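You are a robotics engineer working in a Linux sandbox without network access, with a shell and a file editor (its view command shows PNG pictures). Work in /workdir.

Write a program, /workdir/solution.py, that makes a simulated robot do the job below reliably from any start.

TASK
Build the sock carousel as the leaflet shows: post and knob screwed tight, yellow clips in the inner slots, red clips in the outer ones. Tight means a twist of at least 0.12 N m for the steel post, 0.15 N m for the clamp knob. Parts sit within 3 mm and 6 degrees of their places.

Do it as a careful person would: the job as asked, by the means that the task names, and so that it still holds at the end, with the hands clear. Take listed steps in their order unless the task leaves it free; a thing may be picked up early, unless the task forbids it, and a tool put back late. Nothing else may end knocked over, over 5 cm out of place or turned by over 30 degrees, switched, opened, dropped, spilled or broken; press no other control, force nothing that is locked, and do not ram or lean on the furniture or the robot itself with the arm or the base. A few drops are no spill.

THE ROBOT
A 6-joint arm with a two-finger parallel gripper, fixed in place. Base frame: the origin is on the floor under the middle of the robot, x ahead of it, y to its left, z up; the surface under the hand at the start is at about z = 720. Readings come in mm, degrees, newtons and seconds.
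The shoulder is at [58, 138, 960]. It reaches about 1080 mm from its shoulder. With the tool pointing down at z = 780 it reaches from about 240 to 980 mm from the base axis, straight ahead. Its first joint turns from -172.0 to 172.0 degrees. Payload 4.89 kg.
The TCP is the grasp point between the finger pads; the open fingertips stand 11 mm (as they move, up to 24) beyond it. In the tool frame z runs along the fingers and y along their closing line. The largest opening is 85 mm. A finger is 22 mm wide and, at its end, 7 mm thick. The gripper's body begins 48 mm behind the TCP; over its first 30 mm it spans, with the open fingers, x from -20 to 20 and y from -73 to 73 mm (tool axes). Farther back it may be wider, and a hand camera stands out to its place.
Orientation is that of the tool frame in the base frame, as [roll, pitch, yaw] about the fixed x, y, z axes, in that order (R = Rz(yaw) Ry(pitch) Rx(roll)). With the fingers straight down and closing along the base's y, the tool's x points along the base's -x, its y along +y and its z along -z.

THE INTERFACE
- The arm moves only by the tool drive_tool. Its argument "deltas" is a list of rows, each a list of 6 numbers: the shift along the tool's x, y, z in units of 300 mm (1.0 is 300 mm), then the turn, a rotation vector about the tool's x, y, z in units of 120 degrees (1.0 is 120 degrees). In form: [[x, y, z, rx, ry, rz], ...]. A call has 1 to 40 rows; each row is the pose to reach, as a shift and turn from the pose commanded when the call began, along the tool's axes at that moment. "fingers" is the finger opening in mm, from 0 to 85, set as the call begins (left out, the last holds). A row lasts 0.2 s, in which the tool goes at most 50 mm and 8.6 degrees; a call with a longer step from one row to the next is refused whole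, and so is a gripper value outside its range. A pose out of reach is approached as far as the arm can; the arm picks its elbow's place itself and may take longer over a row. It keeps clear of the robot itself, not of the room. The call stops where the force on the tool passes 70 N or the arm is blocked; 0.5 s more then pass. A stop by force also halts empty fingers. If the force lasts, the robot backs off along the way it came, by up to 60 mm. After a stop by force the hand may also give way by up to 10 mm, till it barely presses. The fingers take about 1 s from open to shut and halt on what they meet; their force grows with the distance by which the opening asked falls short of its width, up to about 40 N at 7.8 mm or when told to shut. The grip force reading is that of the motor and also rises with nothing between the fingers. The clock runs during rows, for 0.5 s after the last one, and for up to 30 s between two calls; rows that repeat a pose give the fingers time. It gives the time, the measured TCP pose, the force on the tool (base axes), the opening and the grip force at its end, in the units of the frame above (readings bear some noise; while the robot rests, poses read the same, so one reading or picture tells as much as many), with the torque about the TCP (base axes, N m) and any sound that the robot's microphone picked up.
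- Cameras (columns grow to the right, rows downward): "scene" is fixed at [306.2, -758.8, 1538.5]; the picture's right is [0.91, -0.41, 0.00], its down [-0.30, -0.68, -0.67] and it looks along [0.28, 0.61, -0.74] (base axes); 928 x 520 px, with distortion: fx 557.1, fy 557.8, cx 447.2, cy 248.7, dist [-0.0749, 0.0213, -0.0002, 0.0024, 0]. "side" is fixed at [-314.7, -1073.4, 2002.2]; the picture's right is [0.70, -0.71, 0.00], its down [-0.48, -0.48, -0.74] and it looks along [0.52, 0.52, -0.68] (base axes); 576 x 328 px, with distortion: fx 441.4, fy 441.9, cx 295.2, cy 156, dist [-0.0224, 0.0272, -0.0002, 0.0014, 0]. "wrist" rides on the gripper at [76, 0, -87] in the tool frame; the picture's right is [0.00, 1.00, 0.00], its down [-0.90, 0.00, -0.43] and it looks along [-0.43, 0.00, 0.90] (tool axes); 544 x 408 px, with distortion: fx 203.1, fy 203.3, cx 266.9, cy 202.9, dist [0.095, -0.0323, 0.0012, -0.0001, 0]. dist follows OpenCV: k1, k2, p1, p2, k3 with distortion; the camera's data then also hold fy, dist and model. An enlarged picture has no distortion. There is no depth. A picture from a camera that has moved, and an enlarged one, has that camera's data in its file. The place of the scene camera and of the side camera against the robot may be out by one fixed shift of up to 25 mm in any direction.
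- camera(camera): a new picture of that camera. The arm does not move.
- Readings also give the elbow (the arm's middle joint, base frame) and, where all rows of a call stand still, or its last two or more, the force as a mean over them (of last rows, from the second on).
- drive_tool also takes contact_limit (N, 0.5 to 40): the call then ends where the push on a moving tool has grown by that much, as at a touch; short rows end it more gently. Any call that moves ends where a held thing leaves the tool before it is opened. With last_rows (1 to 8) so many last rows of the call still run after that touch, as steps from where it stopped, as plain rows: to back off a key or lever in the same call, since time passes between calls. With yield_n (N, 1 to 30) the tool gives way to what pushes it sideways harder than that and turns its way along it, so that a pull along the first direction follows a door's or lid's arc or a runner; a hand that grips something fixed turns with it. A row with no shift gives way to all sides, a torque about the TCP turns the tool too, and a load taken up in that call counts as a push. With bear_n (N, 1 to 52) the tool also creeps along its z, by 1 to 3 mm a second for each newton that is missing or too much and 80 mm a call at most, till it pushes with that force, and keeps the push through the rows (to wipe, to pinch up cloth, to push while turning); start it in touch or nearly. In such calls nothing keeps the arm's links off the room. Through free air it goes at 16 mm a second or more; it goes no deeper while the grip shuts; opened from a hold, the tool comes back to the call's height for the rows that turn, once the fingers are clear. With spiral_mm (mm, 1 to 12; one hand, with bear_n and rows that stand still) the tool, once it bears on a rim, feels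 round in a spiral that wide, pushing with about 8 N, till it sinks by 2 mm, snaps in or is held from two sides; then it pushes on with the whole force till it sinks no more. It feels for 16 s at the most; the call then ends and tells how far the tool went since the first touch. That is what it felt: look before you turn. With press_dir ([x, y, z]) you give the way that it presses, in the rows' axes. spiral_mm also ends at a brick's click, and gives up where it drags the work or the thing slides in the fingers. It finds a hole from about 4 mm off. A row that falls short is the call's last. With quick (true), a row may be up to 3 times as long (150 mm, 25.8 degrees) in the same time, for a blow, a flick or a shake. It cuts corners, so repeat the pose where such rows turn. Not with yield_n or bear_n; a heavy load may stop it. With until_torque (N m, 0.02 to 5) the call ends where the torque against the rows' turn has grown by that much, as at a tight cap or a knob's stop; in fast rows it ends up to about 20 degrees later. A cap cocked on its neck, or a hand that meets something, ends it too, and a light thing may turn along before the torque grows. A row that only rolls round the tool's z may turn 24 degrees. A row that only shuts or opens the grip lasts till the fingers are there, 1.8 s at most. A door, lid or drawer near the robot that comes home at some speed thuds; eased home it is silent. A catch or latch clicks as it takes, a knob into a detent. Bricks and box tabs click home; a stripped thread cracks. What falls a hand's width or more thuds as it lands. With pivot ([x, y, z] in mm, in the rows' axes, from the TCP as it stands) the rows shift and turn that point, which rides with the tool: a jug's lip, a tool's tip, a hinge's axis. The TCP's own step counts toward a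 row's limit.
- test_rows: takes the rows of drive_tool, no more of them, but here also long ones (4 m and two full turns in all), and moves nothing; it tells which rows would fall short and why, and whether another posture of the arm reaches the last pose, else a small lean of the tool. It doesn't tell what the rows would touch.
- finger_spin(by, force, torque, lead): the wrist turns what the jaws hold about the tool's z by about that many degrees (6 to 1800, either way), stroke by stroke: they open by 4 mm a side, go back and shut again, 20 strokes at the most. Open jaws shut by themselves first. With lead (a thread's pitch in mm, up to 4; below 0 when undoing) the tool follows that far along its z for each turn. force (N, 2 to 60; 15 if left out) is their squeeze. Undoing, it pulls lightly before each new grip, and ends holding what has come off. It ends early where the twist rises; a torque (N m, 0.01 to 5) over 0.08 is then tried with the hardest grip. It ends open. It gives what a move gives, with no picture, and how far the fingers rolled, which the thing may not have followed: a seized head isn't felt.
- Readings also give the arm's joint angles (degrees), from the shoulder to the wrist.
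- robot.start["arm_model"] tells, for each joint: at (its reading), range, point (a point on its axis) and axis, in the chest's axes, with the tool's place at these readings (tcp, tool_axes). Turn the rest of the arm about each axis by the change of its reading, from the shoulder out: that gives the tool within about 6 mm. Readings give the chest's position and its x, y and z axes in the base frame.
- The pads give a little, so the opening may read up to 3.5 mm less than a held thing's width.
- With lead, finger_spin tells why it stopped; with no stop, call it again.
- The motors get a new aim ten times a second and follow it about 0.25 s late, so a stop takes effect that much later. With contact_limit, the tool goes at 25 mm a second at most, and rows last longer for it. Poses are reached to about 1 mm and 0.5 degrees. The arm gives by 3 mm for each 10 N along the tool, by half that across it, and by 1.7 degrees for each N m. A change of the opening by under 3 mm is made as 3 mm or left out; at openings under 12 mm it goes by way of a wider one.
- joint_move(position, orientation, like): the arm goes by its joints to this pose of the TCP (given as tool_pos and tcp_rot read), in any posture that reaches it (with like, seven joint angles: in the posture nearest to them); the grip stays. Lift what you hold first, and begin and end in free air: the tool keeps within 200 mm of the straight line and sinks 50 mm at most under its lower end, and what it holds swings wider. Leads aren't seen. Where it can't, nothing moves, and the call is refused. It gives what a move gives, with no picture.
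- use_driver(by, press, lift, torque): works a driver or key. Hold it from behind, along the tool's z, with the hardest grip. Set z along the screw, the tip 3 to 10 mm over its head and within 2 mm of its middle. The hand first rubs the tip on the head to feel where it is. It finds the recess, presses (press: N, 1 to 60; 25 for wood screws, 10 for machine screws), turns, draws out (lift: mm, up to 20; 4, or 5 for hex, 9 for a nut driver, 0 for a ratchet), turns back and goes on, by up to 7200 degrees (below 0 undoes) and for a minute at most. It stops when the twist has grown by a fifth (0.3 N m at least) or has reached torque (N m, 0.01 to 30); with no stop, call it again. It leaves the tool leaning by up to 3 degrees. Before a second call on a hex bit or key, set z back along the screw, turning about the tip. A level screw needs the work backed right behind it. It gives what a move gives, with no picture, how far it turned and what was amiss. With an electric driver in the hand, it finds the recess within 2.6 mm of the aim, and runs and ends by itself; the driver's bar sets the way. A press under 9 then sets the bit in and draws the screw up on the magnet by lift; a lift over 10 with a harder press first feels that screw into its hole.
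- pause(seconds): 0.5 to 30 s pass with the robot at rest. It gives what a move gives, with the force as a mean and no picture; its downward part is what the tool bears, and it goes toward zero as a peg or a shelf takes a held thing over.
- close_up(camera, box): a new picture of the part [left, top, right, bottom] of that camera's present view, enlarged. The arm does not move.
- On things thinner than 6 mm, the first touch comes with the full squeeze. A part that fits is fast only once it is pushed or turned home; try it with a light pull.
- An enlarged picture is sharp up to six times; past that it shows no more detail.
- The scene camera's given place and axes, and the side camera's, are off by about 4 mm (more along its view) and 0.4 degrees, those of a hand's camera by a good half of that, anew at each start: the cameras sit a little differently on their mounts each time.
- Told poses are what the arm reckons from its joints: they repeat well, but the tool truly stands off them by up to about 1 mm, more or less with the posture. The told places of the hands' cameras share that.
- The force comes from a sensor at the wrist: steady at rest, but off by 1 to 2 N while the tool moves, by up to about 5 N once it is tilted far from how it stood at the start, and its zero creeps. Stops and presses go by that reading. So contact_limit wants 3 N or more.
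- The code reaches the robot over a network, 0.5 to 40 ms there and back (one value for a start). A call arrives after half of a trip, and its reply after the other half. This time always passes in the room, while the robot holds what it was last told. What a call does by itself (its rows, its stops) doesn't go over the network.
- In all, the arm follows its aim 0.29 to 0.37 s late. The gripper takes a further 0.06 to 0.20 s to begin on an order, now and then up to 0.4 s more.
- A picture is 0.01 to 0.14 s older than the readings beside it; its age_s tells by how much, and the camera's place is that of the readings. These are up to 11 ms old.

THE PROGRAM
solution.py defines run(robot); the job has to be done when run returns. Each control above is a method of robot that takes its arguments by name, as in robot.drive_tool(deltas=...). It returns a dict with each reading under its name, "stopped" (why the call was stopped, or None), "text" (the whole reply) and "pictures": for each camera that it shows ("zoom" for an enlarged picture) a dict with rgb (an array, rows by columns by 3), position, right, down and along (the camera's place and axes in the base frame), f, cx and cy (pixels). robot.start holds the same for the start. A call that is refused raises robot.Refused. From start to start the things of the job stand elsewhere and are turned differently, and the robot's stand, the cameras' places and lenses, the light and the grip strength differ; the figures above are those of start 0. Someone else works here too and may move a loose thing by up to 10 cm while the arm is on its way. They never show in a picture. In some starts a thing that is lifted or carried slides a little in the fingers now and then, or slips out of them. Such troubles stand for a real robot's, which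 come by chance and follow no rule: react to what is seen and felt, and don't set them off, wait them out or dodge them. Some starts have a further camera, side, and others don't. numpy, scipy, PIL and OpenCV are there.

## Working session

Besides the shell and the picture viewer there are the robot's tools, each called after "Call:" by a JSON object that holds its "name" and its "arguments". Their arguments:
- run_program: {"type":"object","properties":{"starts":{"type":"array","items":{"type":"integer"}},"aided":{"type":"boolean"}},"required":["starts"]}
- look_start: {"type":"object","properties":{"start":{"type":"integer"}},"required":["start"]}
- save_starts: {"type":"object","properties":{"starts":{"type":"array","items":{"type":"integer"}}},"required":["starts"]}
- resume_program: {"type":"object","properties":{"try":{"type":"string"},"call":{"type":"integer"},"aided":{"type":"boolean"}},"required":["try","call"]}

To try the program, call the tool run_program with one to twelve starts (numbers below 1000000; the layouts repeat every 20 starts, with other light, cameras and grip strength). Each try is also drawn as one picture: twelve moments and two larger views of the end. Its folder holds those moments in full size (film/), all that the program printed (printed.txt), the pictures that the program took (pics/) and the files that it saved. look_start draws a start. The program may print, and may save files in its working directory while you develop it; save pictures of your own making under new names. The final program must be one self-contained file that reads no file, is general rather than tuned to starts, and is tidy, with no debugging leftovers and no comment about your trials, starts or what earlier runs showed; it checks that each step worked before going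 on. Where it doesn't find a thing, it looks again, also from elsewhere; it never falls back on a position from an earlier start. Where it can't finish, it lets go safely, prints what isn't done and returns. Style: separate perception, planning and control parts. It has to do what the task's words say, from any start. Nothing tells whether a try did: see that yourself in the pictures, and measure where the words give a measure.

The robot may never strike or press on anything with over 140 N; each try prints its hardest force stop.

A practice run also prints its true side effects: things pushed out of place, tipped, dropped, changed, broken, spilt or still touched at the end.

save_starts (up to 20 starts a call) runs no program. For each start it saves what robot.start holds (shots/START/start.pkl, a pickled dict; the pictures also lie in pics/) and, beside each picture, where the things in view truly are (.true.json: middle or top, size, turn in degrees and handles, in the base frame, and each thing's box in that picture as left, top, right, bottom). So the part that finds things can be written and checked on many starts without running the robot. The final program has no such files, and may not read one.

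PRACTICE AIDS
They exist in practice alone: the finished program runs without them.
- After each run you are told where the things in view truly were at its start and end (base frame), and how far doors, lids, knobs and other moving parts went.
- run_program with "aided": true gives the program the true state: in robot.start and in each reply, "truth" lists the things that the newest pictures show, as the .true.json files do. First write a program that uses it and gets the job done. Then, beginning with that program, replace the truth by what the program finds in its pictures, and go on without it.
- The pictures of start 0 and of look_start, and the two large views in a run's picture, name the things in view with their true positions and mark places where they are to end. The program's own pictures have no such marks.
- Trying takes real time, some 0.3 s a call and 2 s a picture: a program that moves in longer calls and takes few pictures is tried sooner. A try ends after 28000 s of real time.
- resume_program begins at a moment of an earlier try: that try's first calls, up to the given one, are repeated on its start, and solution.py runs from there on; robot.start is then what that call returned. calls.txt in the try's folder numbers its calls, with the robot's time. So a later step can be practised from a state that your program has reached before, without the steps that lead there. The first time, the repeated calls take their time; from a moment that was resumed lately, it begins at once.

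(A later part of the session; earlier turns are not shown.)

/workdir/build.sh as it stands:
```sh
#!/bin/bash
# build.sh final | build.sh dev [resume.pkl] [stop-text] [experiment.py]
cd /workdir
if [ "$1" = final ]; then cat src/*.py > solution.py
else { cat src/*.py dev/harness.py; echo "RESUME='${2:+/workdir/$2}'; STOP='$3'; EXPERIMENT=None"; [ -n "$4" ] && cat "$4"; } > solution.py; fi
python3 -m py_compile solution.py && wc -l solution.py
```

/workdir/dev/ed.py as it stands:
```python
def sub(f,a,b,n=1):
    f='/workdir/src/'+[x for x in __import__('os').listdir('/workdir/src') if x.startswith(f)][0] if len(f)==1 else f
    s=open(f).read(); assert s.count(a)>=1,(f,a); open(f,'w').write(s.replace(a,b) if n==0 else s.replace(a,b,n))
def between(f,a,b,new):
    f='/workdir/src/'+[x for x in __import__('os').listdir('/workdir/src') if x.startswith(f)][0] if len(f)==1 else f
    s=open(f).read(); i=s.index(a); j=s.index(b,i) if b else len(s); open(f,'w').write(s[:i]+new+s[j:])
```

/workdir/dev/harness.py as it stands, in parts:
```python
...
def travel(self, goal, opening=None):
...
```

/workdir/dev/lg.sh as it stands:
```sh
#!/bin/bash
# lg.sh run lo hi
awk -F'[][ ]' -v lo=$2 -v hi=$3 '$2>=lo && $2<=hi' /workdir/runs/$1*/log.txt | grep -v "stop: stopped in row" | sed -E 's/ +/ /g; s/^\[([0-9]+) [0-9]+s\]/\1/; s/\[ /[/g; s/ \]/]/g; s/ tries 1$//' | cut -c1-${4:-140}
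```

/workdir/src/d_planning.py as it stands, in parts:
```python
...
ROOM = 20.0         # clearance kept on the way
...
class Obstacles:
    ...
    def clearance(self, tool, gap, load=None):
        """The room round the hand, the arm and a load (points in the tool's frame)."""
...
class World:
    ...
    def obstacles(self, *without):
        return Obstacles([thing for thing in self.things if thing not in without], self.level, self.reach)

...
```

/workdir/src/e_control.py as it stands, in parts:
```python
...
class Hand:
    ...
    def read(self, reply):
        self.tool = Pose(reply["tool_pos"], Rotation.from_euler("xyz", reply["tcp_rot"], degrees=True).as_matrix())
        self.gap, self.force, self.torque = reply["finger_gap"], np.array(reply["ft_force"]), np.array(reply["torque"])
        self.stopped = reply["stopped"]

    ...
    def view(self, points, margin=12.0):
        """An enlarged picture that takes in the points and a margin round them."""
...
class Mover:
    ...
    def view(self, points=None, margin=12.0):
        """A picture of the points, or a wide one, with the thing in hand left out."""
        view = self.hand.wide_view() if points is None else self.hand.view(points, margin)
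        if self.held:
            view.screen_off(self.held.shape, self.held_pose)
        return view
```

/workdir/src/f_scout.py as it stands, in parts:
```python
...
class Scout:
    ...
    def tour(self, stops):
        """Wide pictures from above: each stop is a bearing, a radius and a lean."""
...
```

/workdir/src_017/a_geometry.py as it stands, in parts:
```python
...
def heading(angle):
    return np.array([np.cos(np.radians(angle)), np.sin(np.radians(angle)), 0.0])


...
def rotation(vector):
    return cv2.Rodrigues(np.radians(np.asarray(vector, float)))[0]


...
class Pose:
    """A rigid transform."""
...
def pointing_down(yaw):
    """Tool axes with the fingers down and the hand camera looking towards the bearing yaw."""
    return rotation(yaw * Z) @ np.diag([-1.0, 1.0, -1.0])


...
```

View /tmp/v/a.png

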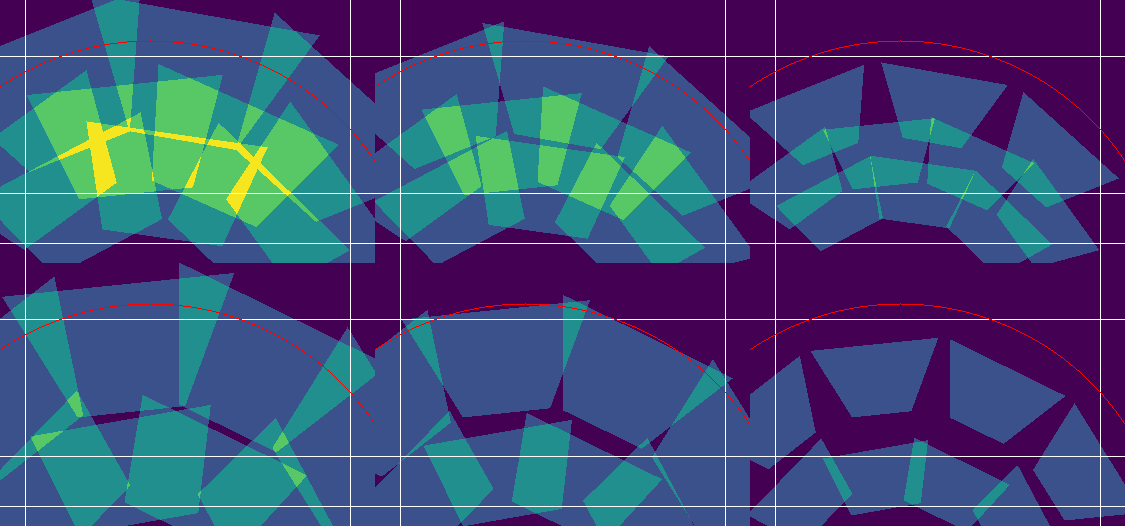

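```bash
cd /workdir && cat > /tmp/e1.py <<'EOF'
exec(open('dev/ed.py').read())
between('f','    ROUND = [','    def __init__','''    ROUND = [(570, 0, (28, -8, -44)), (695, -8, (-58, -34, -10, 14, 38)), (830, -20, (26, 2, -22, -46))]
    OTHER_ROUND = [(790, -20, (-58, -34, -10, 14, 38)), (520, 0, (46, 10, -26, -62))]

''')
between('f','    def tour(self','    def first_survey','''    def tour(self, arcs):
        """Wide pictures from above: each arc is a radius, a lean and the bearings of its stops."""
        views = []
        for radius, lean, turn in ((radius, lean, turn) for radius, lean, turns in arcs for turn in turns):
            tool = Pose(radius * heading(turn) + (self.world.level + 370) * Z, pointing_down(turn) @ rotation(lean * Y))
            if self.world.obstacles().clearance(tool, 85, self.mover.load) > ROOM:
                self.mover.travel(tool, 85)
                views.append(self.mover.view())
        return views

''')
EOF
python3 /tmp/e1.py; mkdir -p exp; cat > exp/chaos1.py <<'EOF'
CHAOS={'yellow clip':[1,0.3],'red clip':[1,0.3],'hub':[1,0.4],'cover':[1,0.4],'knob':[1,0.4]}
EOF
./build.sh dev "" "" exp/chaos1.py
```

```text
2185 solution.py
```

Call:
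{"name": "run_program", "arguments": {"starts": [60,63,64,66,68,76,77,79]}}

```text
start 60: the program ran to its end; ended at 2101 s after 1156 calls; force stops 0; side effects: none; picture: runs/021_start60/film.png
truly, at the start (base frame, mm): carousel foot middle [673.0, -218.0, 738.0], turned -30.0 degrees; pocketed hub middle [440.0, -103.0, 736.0], turned -111.0 degrees; white carousel arm middle [385.0, 173.0, 726.0], turned 72.0 degrees; white carousel arm middle [481.0, 233.0, 739.0], turned -69.0 degrees; white carousel arm middle [740.0, 27.0, 726.0], turned 95.0 degrees; white carousel arm middle [615.0, 39.0, 726.0], turned 17.0 degrees; white carousel arm middle [586.0, 303.0, 730.0], turned 108.0 degrees; round hub cover middle [421.0, 17.0, 725.0], turned 33.0 degrees; yellow sock clip middle [464.0, -382.0, 764.0], turned -90.0 degrees; yellow sock clip middle [514.0, -382.0, 764.0], turned -90.0 degrees; yellow sock clip middle [564.0, -382.0, 764.0], turned -90.0 degrees; yellow sock clip middle [614.0, -382.0, 764.0], turned -90.0 degrees; yellow sock clip middle [664.0, -382.0, 764.0], turned -90.0 degrees; red sock clip middle [409.0, -458.0, 764.0], turned -91.0 degrees; red sock clip middle [459.0, -459.0, 764.0], turned -91.0 degrees; red sock clip middle [509.0, -460.0, 764.0], turned -91.0 degrees
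truly, at the end (base frame, mm): carousel foot middle [646.0, -104.0, 738.0], turned -30.0 degrees; pocketed hub middle [646.0, -104.0, 880.0], turned 102.0 degrees; white carousel arm middle [601.0, -27.0, 888.0], turned 120.0 degrees; white carousel arm middle [637.0, -192.0, 888.0], turned -96.0 degrees; white carousel arm middle [704.0, -38.0, 888.0], turned 48.0 degrees; white carousel arm middle [727.0, -139.0, 888.0], turned -24.0 degrees; white carousel arm middle [559.0, -122.0, 888.0], turned -168.0 degrees; round hub cover middle [646.0, -104.0, 911.0], turned 36.0 degrees; yellow sock clip middle [702.0, -40.0, 880.0], turned 48.0 degrees; yellow sock clip middle [604.0, -30.0, 880.0], turned -60.0 degrees; yellow sock clip middle [582.0, -300.0, 758.0], turned -59.0 degrees; yellow sock clip middle [723.0, -138.0, 880.0], turned -24.0 degrees; yellow sock clip middle [563.0, -122.0, 880.0], turned -168.0 degrees; red sock clip middle [409.0, -456.0, 764.0], turned -92.0 degrees; red sock clip middle [459.0, -457.0, 764.0], turned -92.0 degrees; red sock clip middle [509.0, -459.0, 764.0], turned -92.0 degrees
[87] Trying again, since the hub has left the fingers.
[117] Trying again, since the hub has left the fingers.
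[148] CHAOS drop hub share 0.89 at [ 661. -129.  986.]
[149] SOUND heard: thud
[150] Trying again, since the hub has left the fingers.
[202] Trying again, since the post is not where it was.
[246] SOUND heard: thud
[247] Trying again, since the hub has left the fingers.
[299] Trying again, since the post is not where it was.
[430] Trying again, since the arm has left the fingers.
[493] CHAOS drop knob share 0.19 at [ 509. -267.  840.]
[494] SOUND heard: thud
[495] Trying again, since the knob has left the fingers.
[521] Trying again, since no knob can be picked up.
[547] Trying again, since no knob can be picked up.
[578] Trying again, since no knob can be picked up.
[609] Trying again, since no knob can be picked up.
[722] CHAOS drop yellow clip share 0.64 at [ 714. -258.  955.]
[723] SOUND heard: thud
[724] Trying again, since the yellow clip has left the fingers.
[769] SOUND heard: thud
[770] Trying again, since the yellow clip has left the fingers.
[873] Trying again, since no yellow clip can be picked up.
[920] Trying again, since no yellow clip can be picked up.
[967] Trying again, since no yellow clip can be picked up.
[1014] Trying again, since no yellow clip can be picked up.
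[1061] Trying again, since no yellow clip can be picked up.
[1108] Trying again, since no yellow clip can be picked up.
[1155] Trying again, since no yellow clip can be picked up.
[1156] Not done: fit the yellow clip (1), fit the red clip (5), check the carousel (1)

start 63: the program ran to its end; ended at 1881 s after 977 calls; force stops 0; side effects: none; picture: runs/021_start63/film.png
truly, at the start (base frame, mm): carousel foot middle [680.0, -99.0, 738.0], turned -117.0 degrees; pocketed hub middle [590.0, 61.0, 736.0], turned -150.0 degrees; white carousel arm middle [462.0, 203.0, 726.0], turned 76.0 degrees; white carousel arm middle [566.0, 314.0, 742.0], turned 102.0 degrees; white carousel arm middle [680.0, 328.0, 735.0], turned 77.0 degrees; white carousel arm middle [761.0, 113.0, 726.0], turned 167.0 degrees; white carousel arm middle [759.0, 317.0, 736.0], turned 118.0 degrees; round hub cover middle [695.0, -247.0, 725.0], turned -11.0 degrees; yellow sock clip middle [544.0, -321.0, 764.0], turned -92.0 degrees; yellow sock clip middle [594.0, -323.0, 764.0], turned -92.0 degrees; yellow sock clip middle [644.0, -325.0, 764.0], turned -92.0 degrees; yellow sock clip middle [694.0, -326.0, 764.0], turned -92.0 degrees; yellow sock clip middle [744.0, -328.0, 764.0], turned -92.0 degrees; red sock clip middle [595.0, -412.0, 764.0], turned -89.0 degrees; red sock clip middle [645.0, -412.0, 764.0], turned -89.0 degrees; red sock clip middle [695.0, -411.0, 764.0], turned -89.0 degrees
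truly, at the end (base frame, mm): carousel foot middle [676.0, -81.0, 738.0], turned -78.0 degrees; pocketed hub middle [676.0, -80.0, 880.0], turned -139.0 degrees; white carousel arm middle [759.0, -50.0, 888.0], turned 19.0 degrees; white carousel arm middle [633.0, -158.0, 888.0], turned -119.0 degrees; white carousel arm middle [733.0, -148.0, 888.0], turned -50.0 degrees; white carousel arm middle [589.0, -64.0, 888.0], turned 170.0 degrees; white carousel arm middle [669.0, 8.0, 888.0], turned 95.0 degrees; round hub cover middle [676.0, -81.0, 911.0], turned 52.0 degrees; yellow sock clip middle [731.0, -145.0, 880.0], turned -50.0 degrees; yellow sock clip middle [669.0, 4.0, 880.0], turned 95.0 degrees; yellow sock clip middle [635.0, -154.0, 880.0], turned -118.0 degrees; yellow sock clip middle [756.0, -52.0, 880.0], turned -160.0 degrees; yellow sock clip middle [593.0, -65.0, 880.0], turned -12.0 degrees; red sock clip middle [538.0, -55.0, 880.0], turned -11.0 degrees; red sock clip middle [808.0, -33.0, 880.0], turned 19.0 degrees; red sock clip middle [723.0, -278.0, 727.0], turned 102.0 degrees
[39] CHAOS drop cover share 0.83 at [ 478. -554.  849.]
[40] SOUND heard: thud
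[41] Trying again, since the cover has left the fingers.
[72] CHAOS drop knob share 0.32 at [ 513. -191.  829.]
[73] SOUND heard: thud
[74] Trying again, since the knob has left the fingers.
[202] Trying again, since the post does not come tight.
[514] CHAOS drop yellow clip share 0.43 at [ 737. -284. 1054.]
[515] SOUND heard: thud
[516] Trying again, since the yellow clip has left the fingers.
[588] CHAOS drop red clip share 0.72 at [ 784. -260.  976.]
[589] SOUND heard: thud
[590] Trying again, since the red clip has left the fingers.
[701] Trying again, since the foot is not where it was.
[760] Trying again, since no red clip can be picked up.
[799] Trying again, since the foot is not where it was.
[843] Trying again, since the foot is not where it was.
[884] Trying again, since the foot is not where it was.
[925] Trying again, since the foot is not where it was.
[976] Trying again, since the foot is not where it was.
[977] Not done: fit the red clip (1), check the carousel (1)

start 64: the program ran to its end; ended at 1264 s after 560 calls; force stops 0; side effects: none; picture: runs/021_start64/film.png
truly, at the start (base frame, mm): carousel foot middle [758.0, -163.0, 738.0], turned 66.0 degrees; pocketed hub middle [577.0, 103.0, 736.0], turned 80.0 degrees; white carousel arm middle [563.0, 9.0, 726.0], turned 2.0 degrees; white carousel arm middle [741.0, 6.0, 726.0], turned -10.0 degrees; white carousel arm middle [764.0, 279.0, 742.0], turned -82.0 degrees; white carousel arm middle [539.0, 274.0, 741.0], turned 69.0 degrees; white carousel arm middle [870.0, 127.0, 726.0], turned 85.0 degrees; round hub cover middle [608.0, -209.0, 725.0], turned -11.0 degrees; yellow sock clip middle [571.0, -335.0, 764.0], turned -88.0 degrees; yellow sock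 clip middle [621.0, -333.0, 764.0], turned -88.0 degrees; yellow sock clip middle [671.0, -331.0, 764.0], turned -88.0 degrees; yellow sock clip middle [721.0, -329.0, 764.0], turned -88.0 degrees; yellow sock clip middle [771.0, -327.0, 764.0], turned -88.0 degrees; red sock clip middle [569.0, -400.0, 764.0], turned -91.0 degrees; red sock clip middle [619.0, -401.0, 764.0], turned -91.0 degrees; red sock clip middle [669.0, -402.0, 764.0], turned -91.0 degrees
truly, at the end (base frame, mm): carousel foot middle [707.0, -125.0, 738.0], turned 65.0 degrees; pocketed hub middle [577.0, 103.0, 736.0], turned 80.0 degrees; white carousel arm middle [563.0, 9.0, 726.0], turned 2.0 degrees; white carousel arm middle [741.0, 6.0, 726.0], turned -10.0 degrees; white carousel arm middle [764.0, 279.0, 742.0], turned -82.0 degrees; white carousel arm middle [539.0, 274.0, 741.0], turned 69.0 degrees; white carousel arm middle [870.0, 127.0, 726.0], turned 85.0 degrees; round hub cover middle [666.0, 248.0, 731.0], turned 31.0 degrees; yellow sock clip middle [571.0, -335.0, 764.0], turned -88.0 degrees; yellow sock clip middle [621.0, -333.0, 764.0], turned -88.0 degrees; yellow sock clip middle [671.0, -331.0, 764.0], turned -88.0 degrees; yellow sock clip middle [721.0, -329.0, 764.0], turned -88.0 degrees; yellow sock clip middle [771.0, -327.0, 764.0], turned -88.0 degrees; red sock clip middle [569.0, -400.0, 764.0], turned -91.0 degrees; red sock clip middle [619.0, -401.0, 764.0], turned -91.0 degrees; red sock clip middle [669.0, -402.0, 764.0], turned -91.0 degrees
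[50] CHAOS drop cover share 0.62 at [665. 248. 793.]
[52] Trying again, since the cover has left the fingers.
[180] Trying again, since the post does not come tight.
[303] Trying again, since the post does not come tight.
[423] Trying again, since the post does not come tight.
[457] Trying again, since the post does not come tight.
[491] Trying again, since the post does not come tight.
[525] Trying again, since the post does not come tight.
[559] Trying again, since the post does not come tight.
[560] Not done: screw the post tight (1), fit the hub (1), fit the arm (5), fit the cover (1), fit the knob (1), screw the knob tight (1), fit the yellow clip (5), fit the red clip (5), check the carousel (1)

start 66: the program ran to its end; ended at 1019 s after 567 calls; force stops 0; side effects: none; picture: runs/021_start66/film.png
truly, at the start (base frame, mm): carousel foot middle [888.0, -176.0, 738.0], turned -21.0 degrees; pocketed hub middle [770.0, -330.0, 736.0], turned -174.0 degrees; white carousel arm middle [589.0, 108.0, 740.0], turned 66.0 degrees; white carousel arm middle [675.0, 191.0, 741.0], turned -103.0 degrees; white carousel arm middle [771.0, 224.0, 740.0], turned -76.0 degrees; white carousel arm middle [923.0, 27.0, 726.0], turned 102.0 degrees; white carousel arm middle [891.0, 195.0, 726.0], turned -67.0 degrees; round hub cover middle [618.0, -97.0, 725.0], turned 73.0 degrees; yellow sock clip middle [644.0, -433.0, 764.0], turned -90.0 degrees; yellow sock clip middle [694.0, -432.0, 764.0], turned -90.0 degrees; yellow sock clip middle [744.0, -432.0, 764.0], turned -90.0 degrees; yellow sock clip middle [794.0, -431.0, 764.0], turned -90.0 degrees; yellow sock clip middle [844.0, -431.0, 764.0], turned -90.0 degrees; red sock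 clip middle [593.0, -504.0, 764.0], turned -90.0 degrees; red sock clip middle [643.0, -504.0, 764.0], turned -90.0 degrees; red sock clip middle [693.0, -505.0, 764.0], turned -90.0 degrees
truly, at the end (base frame, mm): carousel foot middle [735.0, -120.0, 738.0], turned -21.0 degrees; pocketed hub middle [734.0, -120.0, 880.0], turned 173.0 degrees; white carousel arm middle [723.0, -208.0, 888.0], turned -97.0 degrees; white carousel arm middle [795.0, -55.0, 888.0], turned 47.0 degrees; white carousel arm middle [691.0, -42.0, 888.0], turned 119.0 degrees; white carousel arm middle [815.0, -157.0, 888.0], turned -25.0 degrees; white carousel arm middle [647.0, -137.0, 888.0], turned -169.0 degrees; round hub cover middle [735.0, -120.0, 911.0], turned 62.0 degrees; yellow sock clip middle [724.0, -205.0, 880.0], turned -97.0 degrees; yellow sock clip middle [651.0, -135.0, 880.0], turned -169.0 degrees; yellow sock clip middle [760.0, -372.0, 727.0], turned -104.0 degrees; yellow sock clip middle [693.0, -46.0, 880.0], turned -61.0 degrees; yellow sock clip middle [811.0, -155.0, 880.0], turned -25.0 degrees; red sock clip middle [593.0, -504.0, 764.0], turned -90.0 degrees; red sock clip middle [643.0, -504.0, 764.0], turned -90.0 degrees; red sock clip middle [693.0, -505.0, 764.0], turned -90.0 degrees
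[286] CHAOS drop yellow clip share 0.29 at [ 749. -385. 1054.]
[287] SOUND heard: thud
[288] Trying again, since the yellow clip has left the fingers.
[378] Trying again, since no yellow clip can be picked up.
[404] Trying again, since no yellow clip can be picked up.
[430] Trying again, since no yellow clip can be picked up.
[464] Trying again, since no yellow clip can be picked up.
[498] Trying again, since no yellow clip can be picked up.
[532] Trying again, since no yellow clip can be picked up.
[566] Trying again, since no yellow clip can be picked up.
[567] Not done: fit the yellow clip (1), fit the red clip (5), check the carousel (1)

start 68: the program ran to its end; ended at 1105 s after 601 calls; force stops 0; side effects: none; picture: runs/021_start68/film.png
truly, at the start (base frame, mm): carousel foot middle [704.0, -154.0, 738.0], turned 71.0 degrees; pocketed hub middle [652.0, 21.0, 736.0], turned 56.0 degrees; white carousel arm middle [565.0, 271.0, 743.0], turned 112.0 degrees; white carousel arm middle [451.0, 188.0, 726.0], turned -97.0 degrees; white carousel arm middle [670.0, 257.0, 737.0], turned -101.0 degrees; white carousel arm middle [785.0, 49.0, 726.0], turned -29.0 degrees; white carousel arm middle [837.0, 231.0, 726.0], turned -78.0 degrees; round hub cover middle [533.0, 9.0, 725.0], turned 90.0 degrees; yellow sock clip middle [443.0, -325.0, 764.0], turned -88.0 degrees; yellow sock clip middle [493.0, -324.0, 764.0], turned -88.0 degrees; yellow sock clip middle [543.0, -322.0, 764.0], turned -88.0 degrees; yellow sock clip middle [593.0, -321.0, 764.0], turned -88.0 degrees; yellow sock clip middle [643.0, -319.0, 764.0], turned -88.0 degrees; red sock clip middle [533.0, -408.0, 764.0], turned -84.0 degrees; red sock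 clip middle [583.0, -403.0, 764.0], turned -84.0 degrees; red sock clip middle [633.0, -399.0, 764.0], turned -84.0 degrees
truly, at the end (base frame, mm): carousel foot middle [704.0, -75.0, 738.0], turned 70.0 degrees; pocketed hub middle [704.0, -75.0, 880.0], turned 26.0 degrees; white carousel arm middle [616.0, -87.0, 887.0], turned -172.0 degrees; white carousel arm middle [666.0, 5.0, 887.0], turned 116.0 degrees; white carousel arm middle [768.0, -14.0, 887.0], turned 44.0 degrees; white carousel arm middle [782.0, -117.0, 887.0], turned -28.0 degrees; white carousel arm middle [688.0, -162.0, 887.0], turned -100.0 degrees; round hub cover middle [704.0, -75.0, 911.0], turned 81.0 degrees; yellow sock clip middle [443.0, -325.0, 764.0], turned -88.0 degrees; yellow sock clip middle [493.0, -324.0, 764.0], turned -88.0 degrees; yellow sock clip middle [543.0, -322.0, 764.0], turned -88.0 degrees; yellow sock clip middle [593.0, -321.0, 764.0], turned -88.0 degrees; yellow sock clip middle [643.0, -319.0, 764.0], turned -88.0 degrees; red sock clip middle [533.0, -408.0, 764.0], turned -84.0 degrees; red sock clip middle [583.0, -403.0, 764.0], turned -84.0 degrees; red sock clip middle [633.0, -399.0, 764.0], turned -84.0 degrees
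[175] Trying again, since the hub is not where it was.
[201] Trying again, since the hub is not where it was.
[258] CHAOS drop cover share 0.44 at [544.   2. 983.]
[259] SOUND heard: thud
[260] Trying again, since the cover has left the fingers.
[304] CHAOS drop knob share 0.95 at [ 728. -164.  975.]
[306] Trying again, since the knob has left the fingers.
[365] Trying again, since no knob can be picked up.
[412] Trying again, since no knob can be picked up.
[459] Trying again, since no knob can be picked up.
[506] Trying again, since no knob can be picked up.
[553] Trying again, since no knob can be picked up.
[600] Trying again, since no knob can be picked up.
[601] Not done: fit the knob (1), screw the knob tight (1), fit the yellow clip (5), fit the red clip (5), check the carousel (1)

start 76: the program ran to its end; ended at 1400 s after 761 calls; force stops 0; side effects: none; picture: runs/021_start76/film.png
truly, at the start (base frame, mm): carousel foot middle [609.0, -51.0, 738.0], turned -5.0 degrees; pocketed hub middle [436.0, -5.0, 736.0], turned -147.0 degrees; white carousel arm middle [365.0, 236.0, 726.0], turned 88.0 degrees; white carousel arm middle [743.0, 229.0, 728.0], turned 1.0 degrees; white carousel arm middle [509.0, 190.0, 743.0], turned -69.0 degrees; white carousel arm middle [598.0, 203.0, 742.0], turned 73.0 degrees; white carousel arm middle [664.0, 72.0, 726.0], turned -178.0 degrees; round hub cover middle [715.0, -177.0, 725.0], turned -4.0 degrees; yellow sock clip middle [447.0, -303.0, 764.0], turned -88.0 degrees; yellow sock clip middle [497.0, -301.0, 764.0], turned -88.0 degrees; yellow sock clip middle [547.0, -299.0, 764.0], turned -88.0 degrees; yellow sock clip middle [597.0, -297.0, 764.0], turned -88.0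 degrees; yellow sock clip middle [647.0, -295.0, 764.0], turned -88.0 degrees; red sock clip middle [373.0, -450.0, 764.0], turned -90.0 degrees; red sock clip middle [423.0, -451.0, 764.0], turned -90.0 degrees; red sock clip middle [473.0, -451.0, 764.0], turned -90.0 degrees
truly, at the end (base frame, mm): carousel foot middle [600.0, 59.0, 738.0], turned -4.0 degrees; pocketed hub middle [600.0, 59.0, 880.0], turned 179.0 degrees; white carousel arm middle [515.0, 33.0, 888.0], turned -163.0 degrees; white carousel arm middle [598.0, -29.0, 888.0], turned -91.0 degrees; white carousel arm middle [653.0, 130.0, 888.0], turned 53.0 degrees; white carousel arm middle [683.0, 30.0, 888.0], turned -19.0 degrees; white carousel arm middle [549.0, 132.0, 888.0], turned 125.0 degrees; round hub cover middle [600.0, 59.0, 911.0], turned 3.0 degrees; yellow sock clip middle [551.0, 129.0, 880.0], turned -55.0 degrees; yellow sock clip middle [652.0, 128.0, 880.0], turned 53.0 degrees; yellow sock clip middle [692.0, 165.0, 914.0], turned 169.0 degrees; yellow sock clip middle [680.0, 31.0, 880.0], turned -19.0 degrees; yellow sock clip middle [519.0, 34.0, 880.0], turned 16.0 degrees; red sock clip middle [373.0, -450.0, 764.0], turned -90.0 degrees; red sock clip middle [423.0, -451.0, 764.0], turned -90.0 degrees; red sock clip middle [473.0, -451.0, 764.0], turned -90.0 degrees
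[209] CHAOS drop cover share 0.34 at [620. 367. 920.]
[210] SOUND heard: thud
[211] Trying again, since the cover has left the fingers.
[255] CHAOS drop knob share 0.78 at [ 625. -220.  941.]
[256] SOUND heard: thud
[257] Trying again, since the knob has left the fingers.
[384] CHAOS drop yellow clip share 0.94 at [ 661.  126. 1019.]
[386] Trying again, since the yellow clip has left the fingers.
[478] Trying again, since no yellow clip can be picked up.
[525] Trying again, since no yellow clip can be picked up.
[572] Trying again, since no yellow clip can be picked up.
[619] Trying again, since no yellow clip can be picked up.
[666] Trying again, since no yellow clip can be picked up.
[713] Trying again, since no yellow clip can be picked up.
[760] Trying again, since no yellow clip can be picked up.
[761] Not done: fit the yellow clip (1), fit the red clip (5), check the carousel (1)

start 77: the program ran to its end; ended at 1089 s after 588 calls; force stops 0; side effects: cd knob on the floor; picture: runs/021_start77/film.png
truly, at the start (base frame, mm): carousel foot middle [726.0, -104.0, 738.0], turned -177.0 degrees; pocketed hub middle [550.0, 63.0, 736.0], turned 63.0 degrees; white carousel arm middle [799.0, 68.0, 726.0], turned -49.0 degrees; white carousel arm middle [564.0, 271.0, 742.0], turned -92.0 degrees; white carousel arm middle [489.0, 257.0, 742.0], turned -88.0 degrees; white carousel arm middle [634.0, 314.0, 742.0], turned 106.0 degrees; white carousel arm middle [829.0, 286.0, 726.0], turned -149.0 degrees; round hub cover middle [757.0, -224.0, 725.0], turned 176.0 degrees; yellow sock clip middle [512.0, -323.0, 764.0], turned -91.0 degrees; yellow sock clip middle [562.0, -324.0, 764.0], turned -91.0 degrees; yellow sock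 clip middle [612.0, -325.0, 764.0], turned -91.0 degrees; yellow sock clip middle [662.0, -326.0, 764.0], turned -91.0 degrees; yellow sock clip middle [712.0, -328.0, 764.0], turned -91.0 degrees; red sock clip middle [573.0, -394.0, 764.0], turned -90.0 degrees; red sock clip middle [623.0, -393.0, 764.0], turned -90.0 degrees; red sock clip middle [673.0, -393.0, 764.0], turned -90.0 degrees
truly, at the end (base frame, mm): carousel foot middle [686.0, -2.0, 738.0], turned -174.0 degrees; pocketed hub middle [686.0, -2.0, 880.0], turned 41.0 degrees; white carousel arm middle [772.0, -21.0, 887.0], turned -13.0 degrees; white carousel arm middle [694.0, -90.0, 887.0], turned -85.0 degrees; white carousel arm middle [627.0, 65.0, 887.0], turned 131.0 degrees; white carousel arm middle [605.0, -37.0, 887.0], turned -157.0 degrees; white carousel arm middle [731.0, 74.0, 887.0], turned 59.0 degrees; round hub cover middle [686.0, -2.0, 911.0], turned 176.0 degrees; yellow sock clip middle [512.0, -323.0, 764.0], turned -91.0 degrees; yellow sock clip middle [562.0, -324.0, 764.0], turned -91.0 degrees; yellow sock clip middle [612.0, -325.0, 764.0], turned -91.0 degrees; yellow sock clip middle [662.0, -326.0, 764.0], turned -91.0 degrees; yellow sock clip middle [712.0, -328.0, 764.0], turned -91.0 degrees; red sock clip middle [573.0, -394.0, 764.0], turned -90.0 degrees; red sock clip middle [623.0, -393.0, 764.0], turned -90.0 degrees; red sock clip middle [673.0, -393.0, 764.0], turned -90.0 degrees
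[137] Trying again, since the hub is not where it was.
[257] CHAOS drop cover share 0.21 at [ 757. -223.  856.]
[258] SOUND heard: thud
[259] Trying again, since the cover has left the fingers.
[303] CHAOS drop knob share 0.76 at [645. -65. 986.]
[304] SOUND heard: thud
[305] SOUND heard: thud, thud
[305] Trying again, since the knob has left the fingers.
[352] Trying again, since no knob can be picked up.
[399] Trying again, since no knob can be picked up.
[446] Trying again, since no knob can be picked up.
[493] Trying again, since no knob can be picked up.
[540] Trying again, since no knob can be picked up.
[587] Trying again, since no knob can be picked up.
[588] Not done: fit the knob (1), screw the knob tight (1), fit the yellow clip (5), fit the red clip (5), check the carousel (1)

start 79: the program ran to its end; ended at 751 s after 395 calls; force stops 0; side effects: cd hub on the floor; picture: runs/021_start79/film.png
truly, at the start (base frame, mm): carousel foot middle [703.0, -36.0, 738.0], turned -8.0 degrees; pocketed hub middle [535.0, -23.0, 736.0], turned -113.0 degrees; white carousel arm middle [492.0, 142.0, 741.0], turned 45.0 degrees; white carousel arm middle [769.0, 124.0, 726.0], turned -8.0 degrees; white carousel arm middle [582.0, 210.0, 742.0], turned 69.0 degrees; white carousel arm middle [652.0, 244.0, 742.0], turned -91.0 degrees; white carousel arm middle [801.0, 322.0, 726.0], turned 106.0 degrees; round hub cover middle [536.0, -244.0, 725.0], turned 96.0 degrees; yellow sock clip middle [661.0, -252.0, 764.0], turned -68.0 degrees; yellow sock clip middle [708.0, -233.0, 764.0], turned -68.0 degrees; yellow sock clip middle [754.0, -215.0, 764.0], turned -68.0 degrees; yellow sock clip middle [800.0, -196.0, 764.0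], turned -68.0 degrees; yellow sock clip middle [847.0, -178.0, 764.0], turned -68.0 degrees; red sock clip middle [572.0, -331.0, 764.0], turned -97.0 degrees; red sock clip middle [621.0, -337.0, 764.0], turned -97.0 degrees; red sock clip middle [671.0, -342.0, 764.0], turned -97.0 degrees
truly, at the end (base frame, mm): carousel foot middle [637.0, -5.0, 738.0], turned -9.0 degrees; pocketed hub middle [1129.0, -512.0, 29.0], turned -14.0 degrees; white carousel arm middle [492.0, 142.0, 741.0], turned 45.0 degrees; white carousel arm middle [769.0, 124.0, 726.0], turned -8.0 degrees; white carousel arm middle [582.0, 210.0, 742.0], turned 69.0 degrees; white carousel arm middle [652.0, 244.0, 742.0], turned -91.0 degrees; white carousel arm middle [801.0, 322.0, 726.0], turned 106.0 degrees; round hub cover middle [536.0, -244.0, 725.0], turned 96.0 degrees; yellow sock clip middle [661.0, -252.0, 764.0], turned -68.0 degrees; yellow sock clip middle [708.0, -233.0, 764.0], turned -68.0 degrees; yellow sock clip middle [754.0, -215.0, 764.0], turned -68.0 degrees; yellow sock clip middle [800.0, -196.0, 764.0], turned -68.0 degrees; yellow sock clip middle [847.0, -178.0, 764.0], turned -68.0 degrees; red sock clip middle [572.0, -331.0, 764.0], turned -97.0 degrees; red sock clip middle [621.0, -337.0, 764.0], turned -97.0 degrees; red sock clip middle [671.0, -342.0, 764.0], turned -97.0 degrees
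[100] CHAOS drop hub share 0.59 at [590. -31. 985.]
[101] SOUND heard: thud
[102] SOUND heard: thud, thud
[102] Trying again, since the hub has left the fingers.
[159] Trying again, since no hub can be picked up.
[206] Trying again, since no hub can be picked up.
[253] Trying again, since no hub can be picked up.
[300] Trying again, since no hub can be picked up.
[347] Trying again, since no hub can be picked up.
[394] Trying again, since no hub can be picked up.
[395] Not done: fit the hub (1), fit the arm (5), fit the cover (1), fit the knob (1), screw the knob tight (1), fit the yellow clip (5), fit the red clip (5), check the carousel (1)
```

```bash
cd /workdir; dev/lg.sh 021_start64 50 200 170 | head -75
```

```text
50 CHAOS drop cover share 0.62 at [665. 248. 793.]
52 Trying again, since the cover has left the fingers.
76 stock True {'post': 1, 'hub': 1, 'arm': 5, 'knob': 1, 'yellow clip': 5, 'red clip': 5, 'cover': 1} 6.2s level 719.2
76 new cover [666.9 248.4 720.2] yaw -2.7 tilt 0.0
76 route post [775.9 -502.4 725.3] yaw -0.0 tilt 0.2 cost 0.9 at [-2. 2. 162.] lean 15/15 j6 1/0 open 22 0.1s
78 loose post's top sup 0.95 n148 shift [-0.3 -0.3 -0.] turn [0.1 -0.2 -0.]
79 move err [0.12 -0.13 0.06] F [-0.4 0.5 0.9] gap 21.6
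82 held post sup 0.92 n142 shift [-1. -0. 0.1] turn [0.1 0. 0.]
84 held post sup 0.84 n94 shift [-0.1 -0.2 -0.2] turn [-0.1 -0.1 -0.]
84 fitted foot sup 0.98 n124 shift [-0.2 0.3 -0.4] turn [0. 0. 0.]
86 move err [-0.25 0.13 7.2] F [-3.5 1.9 -0.6] gap 7.6
90 fitted post's top sup 0.95 n167 shift [0.2 -0. 0.3] turn [-0.1 -0.1 -0.]
90 STEP screw the post tight
92 move err [0.45 0.09 -0.11] F [-0.5 0.4 0.8] gap 30.8
94 roll asked 324 off by 0.3 ran T [0.04 -0.02 0.03] F [0. 2.9 0.4]
98 roll asked 324 off by 0.1 ran T [0.16 -0.04 0.02] F [1.8 2.7 0.3]
102 roll asked 324 off by -0.1 ran T [-0.09 0.03 0.03] F [1.3 3.3 0.1]
106 roll asked 324 off by 0.2 ran T [0.1 -0.11 0.02] F [0.6 3.6 0.]
110 roll asked 324 off by 171.3 MET after 135.4 T [-0.02 -0.14 -0.17] F [-0.9 1. -0.7]
113 roll asked 70 off by -0.4 ran T [-0.18 -0.05 0.21] F [-0.6 1. -0.1]
117 roll asked 324 off by 37.9 MET after 2.2 T [-0.06 -0.04 -0.21] F [-0.3 0.5 -0.1]
120 roll asked 70 off by -0.4 ran T [-0.04 -0.11 0.16] F [-0.9 0.2 0.5]
124 roll asked 324 off by 36.7 MET after 0.9 T [-0.12 -0.06 -0.16] F [-0.5 0.7 -0.5]
127 roll asked 70 off by -0.3 ran T [-0.02 -0.11 0.16] F [-0.9 0.1 -0.2]
131 roll asked 324 off by 37.2 MET after 1.2 T [0.04 -0.11 -0.19] F [-0.6 -0.2 0.]
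134 roll asked 70 off by -0.3 ran T [-0.07 -0.06 0.17] F [-0.7 0.4 0.3]
138 roll asked 324 off by 38.4 MET after 2.5 T [-0.04 -0.05 -0.22] F [0. 0.7 0.2]
141 roll asked 70 off by -0.2 ran T [-0.04 -0.07 0.15] F [-0.6 0.1 -0.4]
145 roll asked 324 off by 37.4 MET after 1.4 T [-0.1 -0.11 -0.17] F [-0.9 0.5 -0.3]
148 roll asked 70 off by -0.3 ran T [-0.08 0. 0.14] F [-0.2 0.6 -0.4]
152 roll asked 324 off by 37.6 MET after 2.1 T [-0.08 -0.04 -0.19] F [0. 0.9 0.9]
155 roll asked 70 off by -0.2 ran T [-0.05 -0.11 0.15] F [-1. 0.4 -0.4]
159 roll asked 324 off by 36.9 MET after 1.2 T [-0.04 0. -0.14] F [0.5 0.5 0.5]
162 roll asked 70 off by -0.4 ran T [-0.09 -0.12 0.16] F [-0.8 0.4 0.3]
166 roll asked 324 off by 39.3 MET after 3.2 T [-0.09 -0.16 -0.18] F [-1. 0.9 0.2]
169 roll asked 70 off by -0.5 ran T [-0.13 0.02 0.15] F [0.1 0.9 0.1]
173 roll asked 324 off by 37.1 MET after 1.3 T [-0.08 -0.11 -0.17] F [-1. 0.5 0.4]
176 roll asked 70 off by -0.3 ran T [-0.03 -0.15 0.18] F [-1.2 0.2 0.1]
180 Trying again, since the post does not come tight.
```

```bash
cd /workdir && dev/lg.sh 021_start63 100 260 170 | head -70
```

```text
100 loose post's top sup 0.94 n147 shift [0.4 -0.2 -0.7] turn [0.2 -0.1 0.]
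101 move err [0.09 0.07 0.58] F [-0.2 -0.1 0.7] gap 21.6
104 held post sup 0.92 n138 shift [-0.3 -0.4 -0.5] turn [-0.1 0.2 -0.]
106 held post sup 0.88 n92 shift [0.2 -0.2 -0.1] turn [0.1 -0.1 0.]
106 fitted foot sup 0.98 n121 shift [2.1 -0.1 0.5] turn [-0. -0. 0.]
108 move err [0.41 0.09 6.86] F [0.3 -0.2 -2.6] gap 7.5
112 fitted post's top sup 0.95 n165 shift [0.6 0.2 -0.1] turn [-0. 0. 0.]
112 STEP screw the post tight
114 move err [0.72 0.11 0.15] F [0.3 0. 0.6] gap 30.8
116 roll asked 324 off by -0.4 ran T [0.14 -0.08 0.02] F [-0.5 -0.3 0.8]
120 roll asked 324 off by -0.4 ran T [0.04 -0.03 0.02] F [0.1 -0.1 1.]
124 roll asked 324 off by -0.1 ran T [0.01 0.11 0.03] F [0.6 0.3 -0.5]
128 roll asked 324 off by 0.1 ran T [0.13 0. 0.04] F [-0.1 -0.5 0.6]
132 roll asked 324 off by 173.0 MET after 137.0 T [0.06 0.08 -0.19] F [0.3 0. -0.3]
135 roll asked 70 off by -0.1 ran T [0.07 0.06 0.13] F [0.1 -0.8 0.]
139 roll asked 324 off by 40.5 MET after 4.5 T [0.1 0.06 -0.2] F [0.5 -0.8 0.1]
142 roll asked 70 off by -0.3 ran T [-0.01 0. 0.12] F [0.1 0.1 0.]
146 roll asked 324 off by 38.1 MET after 2.3 T [0.07 -0.01 -0.21] F [-0.3 -0.8 0.3]
149 roll asked 70 off by -0.5 ran T [0.06 -0.04 0.15] F [-0.3 -0.3 -0.5]
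153 roll asked 324 off by 39.1 MET after 3.3 T [0.06 -0.08 -0.2] F [-0.8 -0.5 0.]
156 roll asked 70 off by 0.1 ran T [0.03 0.01 0.14] F [0. -0.3 -0.1]
160 roll asked 324 off by 40.9 MET after 4.9 T [0.11 0.11 -0.19] F [0.8 -0.7 -0.2]
163 roll asked 70 off by -0.3 ran T [0.04 -0.05 0.13] F [-0.4 -0.2 -0.4]
167 roll asked 324 off by 38.0 MET after 2.1 T [0.02 0.03 -0.2] F [0. -0.4 -0.3]
170 roll asked 70 off by -0.3 ran T [0.07 -0.02 0.14] F [-0.1 -0.5 0.2]
174 roll asked 325 off by 38.3 MET after 2.9 T [-0.05 -0.01 -0.2] F [-0.4 0.2 0.2]
177 roll asked 70 off by -0.1 ran T [0.06 0.01 0.14] F [-0.1 -0.4 0.]
181 roll asked 324 off by 37.5 MET after 1.8 T [0.02 0.03 -0.21] F [0.2 -0.3 -0.2]
184 roll asked 70 off by -0.2 ran T [0.06 0.01 0.14] F [0.1 -0.3 -0.2]
188 roll asked 324 off by 38.4 MET after 2.6 T [0.09 -0.1 -0.19] F [-1. -0.8 -0.3]
191 roll asked 70 off by -0.2 ran T [0.13 0.03 0.15] F [0. -0.9 -0.6]
195 roll asked 324 off by 38.4 MET after 2.8 T [-0.04 -0.06 -0.19] F [-0.7 0.2 -0.1]
198 roll asked 70 off by -0.2 ran T [0.11 -0.04 0.15] F [-0.3 -0.7 0.]
202 Trying again, since the post does not come tight.
226 stock True {'hub': 1, 'arm': 5, 'yellow clip': 5, 'red clip': 5, 'cover': 1, 'knob': 1} 5.8s level 718.9
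228 move err [-0.48 0.11 0.18] F [0.3 -0.6 0.8] gap 31.6
230 roll asked 324 off by 42.1 MET after 5.9 T [0.06 -0.03 -0.2] F [2.1 0.1 0.8]
233 roll asked 70 off by 0.0 ran T [-0.04 -0.18 0.05] F [3.7 -0.6 -0.7]
237 roll asked 324 off by 39.9 MET after 3.8 T [0.09 0. -0.2] F [0.5 -0.6 0.2]
240 roll asked 70 off by -0.1 ran T [-0.01 -0.12 0.13] F [3.1 0.4 0.2]
244 roll asked 324 off by 39.4 MET after 3.3 T [0.09 -0.03 -0.19] F [-0.3 -0.7 0.3]
247 roll asked 70 off by -0.1 ran T [0.09 -0.13 0.13] F [2.9 -0.2 -0.4]
251 roll asked 324 off by 39.4 MET after 3.3 T [0.06 -0.04 -0.2] F [-1. -0.4 0.]
254 roll asked 70 off by -0.2 ran T [0.03 -0.06 0.13] F [3.2 -0.2 0.1]
258 roll asked 324 off by 51.2 MET after 15.1 T [0.06 0.04 -0.06] F [0.2 -0.4 0.6]
```

```bash
cd /workdir; ls exp; for d in runs/02[01]_start*; do echo $d; grep "roll asked 70" $d/log.txt | sed -E 's/ +/ /g; s/F \[.*//' | cut -c1-90 | head -3; done
```

```text
base.py
chaos1.py
inhand.py
knob.py
lvl.py
survey.py
runs/020_start50
[172 354s] roll asked 70 off by -57.4 MET after 12.6 T [-0.02 -0.01 -0.22] 
[434 822s] roll asked 70 off by -55.0 MET after 15.0 T [ 0.12 0. -0.2 ] 
runs/020_start51
[82 197s] roll asked 70 off by -56.8 MET after 13.2 T [ 0.16 0.02 -0.22] 
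[248 500s] roll asked 70 off by -56.9 MET after 13.1 T [ 0.13 -0.01 -0.19] 
runs/020_start52
[70 164s] roll asked 70 off by -54.2 MET after 15.8 T [ 0.1 0.01 -0.12] 
[237 477s] roll asked 70 off by -50.7 MET after 19.3 T [ 0.07 0. -0.13] 
runs/020_start53
[82 197s] roll asked 70 off by -59.0 MET after 11.0 T [-0.05 0.07 -0.2 ] 
[263 530s] roll asked 70 off by -55.6 MET after 14.4 T [-0.01 0.03 -0.21] 
runs/020_start54
[68 168s] roll asked 70 off by -0.0 ran T [ 0.11 -0.01 0.17] 
[75 180s] roll asked 70 off by -49.6 MET after 20.4 T [ 0.15 0. -0.06] 
[82 190s] roll asked 70 off by -49.5 MET after 20.5 T [ 0.01 0.03 -0.06] 
runs/020_start55
[81 180s] roll asked 70 off by -57.3 MET after 12.7 T [-0.11 -0.02 -0.22] 
[362 710s] roll asked 70 off by -51.9 MET after 18.1 T [-0.13 0.12 -0.12] 
runs/020_start61
[81 184s] roll asked 70 off by -28.5 MET after 41.5 T [-0.02 -0.17 -0.13] 
[266 509s] roll asked 70 off by -58.6 MET after 11.4 T [-0.08 -0.06 -0.1 ] 
runs/020_start67
[70 168s] roll asked 70 off by -57.5 MET after 12.5 T [ 0.13 -0.02 -0.21] 
[251 497s] roll asked 70 off by -57.9 MET after 12.1 T [ 0.06 -0.1 -0.21] 
runs/021_start60
[78 173s] roll asked 70 off by -65.3 MET after 4.7 T [ 0.01 0.07 -0.2 ] 
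[688 1272s] roll asked 70 off by -59.4 MET after 10.6 T [-0.01 0. -0.11] 
[695 1283s] roll asked 70 off by -64.2 MET after 5.8 T [-0.06 0. -0.04] 
runs/021_start63
[135 285s] roll asked 70 off by -0.1 ran T [0.07 0.06 0.13] 
[142 304s] roll asked 70 off by -0.3 ran T [-0.01 0. 0.12] 
[149 322s] roll asked 70 off by -0.5 ran T [ 0.06 -0.04 0.15] 
runs/021_start64
[113 241s] roll asked 70 off by -0.4 ran T [-0.18 -0.05 0.21] 
[120 259s] roll asked 70 off by -0.4 ran T [-0.04 -0.11 0.16] 
[127 277s] roll asked 70 off by -0.3 ran T [-0.02 -0.11 0.16] 
runs/021_start66
[106 217s] roll asked 70 off by -57.8 MET after 12.2 T [ 0.04 0.05 -0.21] 
[273 527s] roll asked 70 off by -58.1 MET after 11.9 T [-0.01 0.06 -0.11] 
runs/021_start68
[69 157s] roll asked 70 off by -58.8 MET after 11.2 T [ 0.02 -0.05 -0.22] 
runs/021_start76
[93 197s] roll asked 70 off by -56.8 MET after 13.2 T [-0.09 0.06 -0.23] 
[345 656s] roll asked 70 off by -51.2 MET after 18.8 T [-0.05 0.08 -0.22] 
runs/021_start77
[80 176s] roll asked 70 off by -55.1 MET after 14.9 T [ 0.02 0.06 -0.07] 
[87 187s] roll asked 70 off by -58.4 MET after 11.6 T [ 0.07 0.02 -0.22] 
runs/021_start79
[90 199s] roll asked 70 off by -48.5 MET after 21.5 T [ 0.05 0.02 -0.2 ] 
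```

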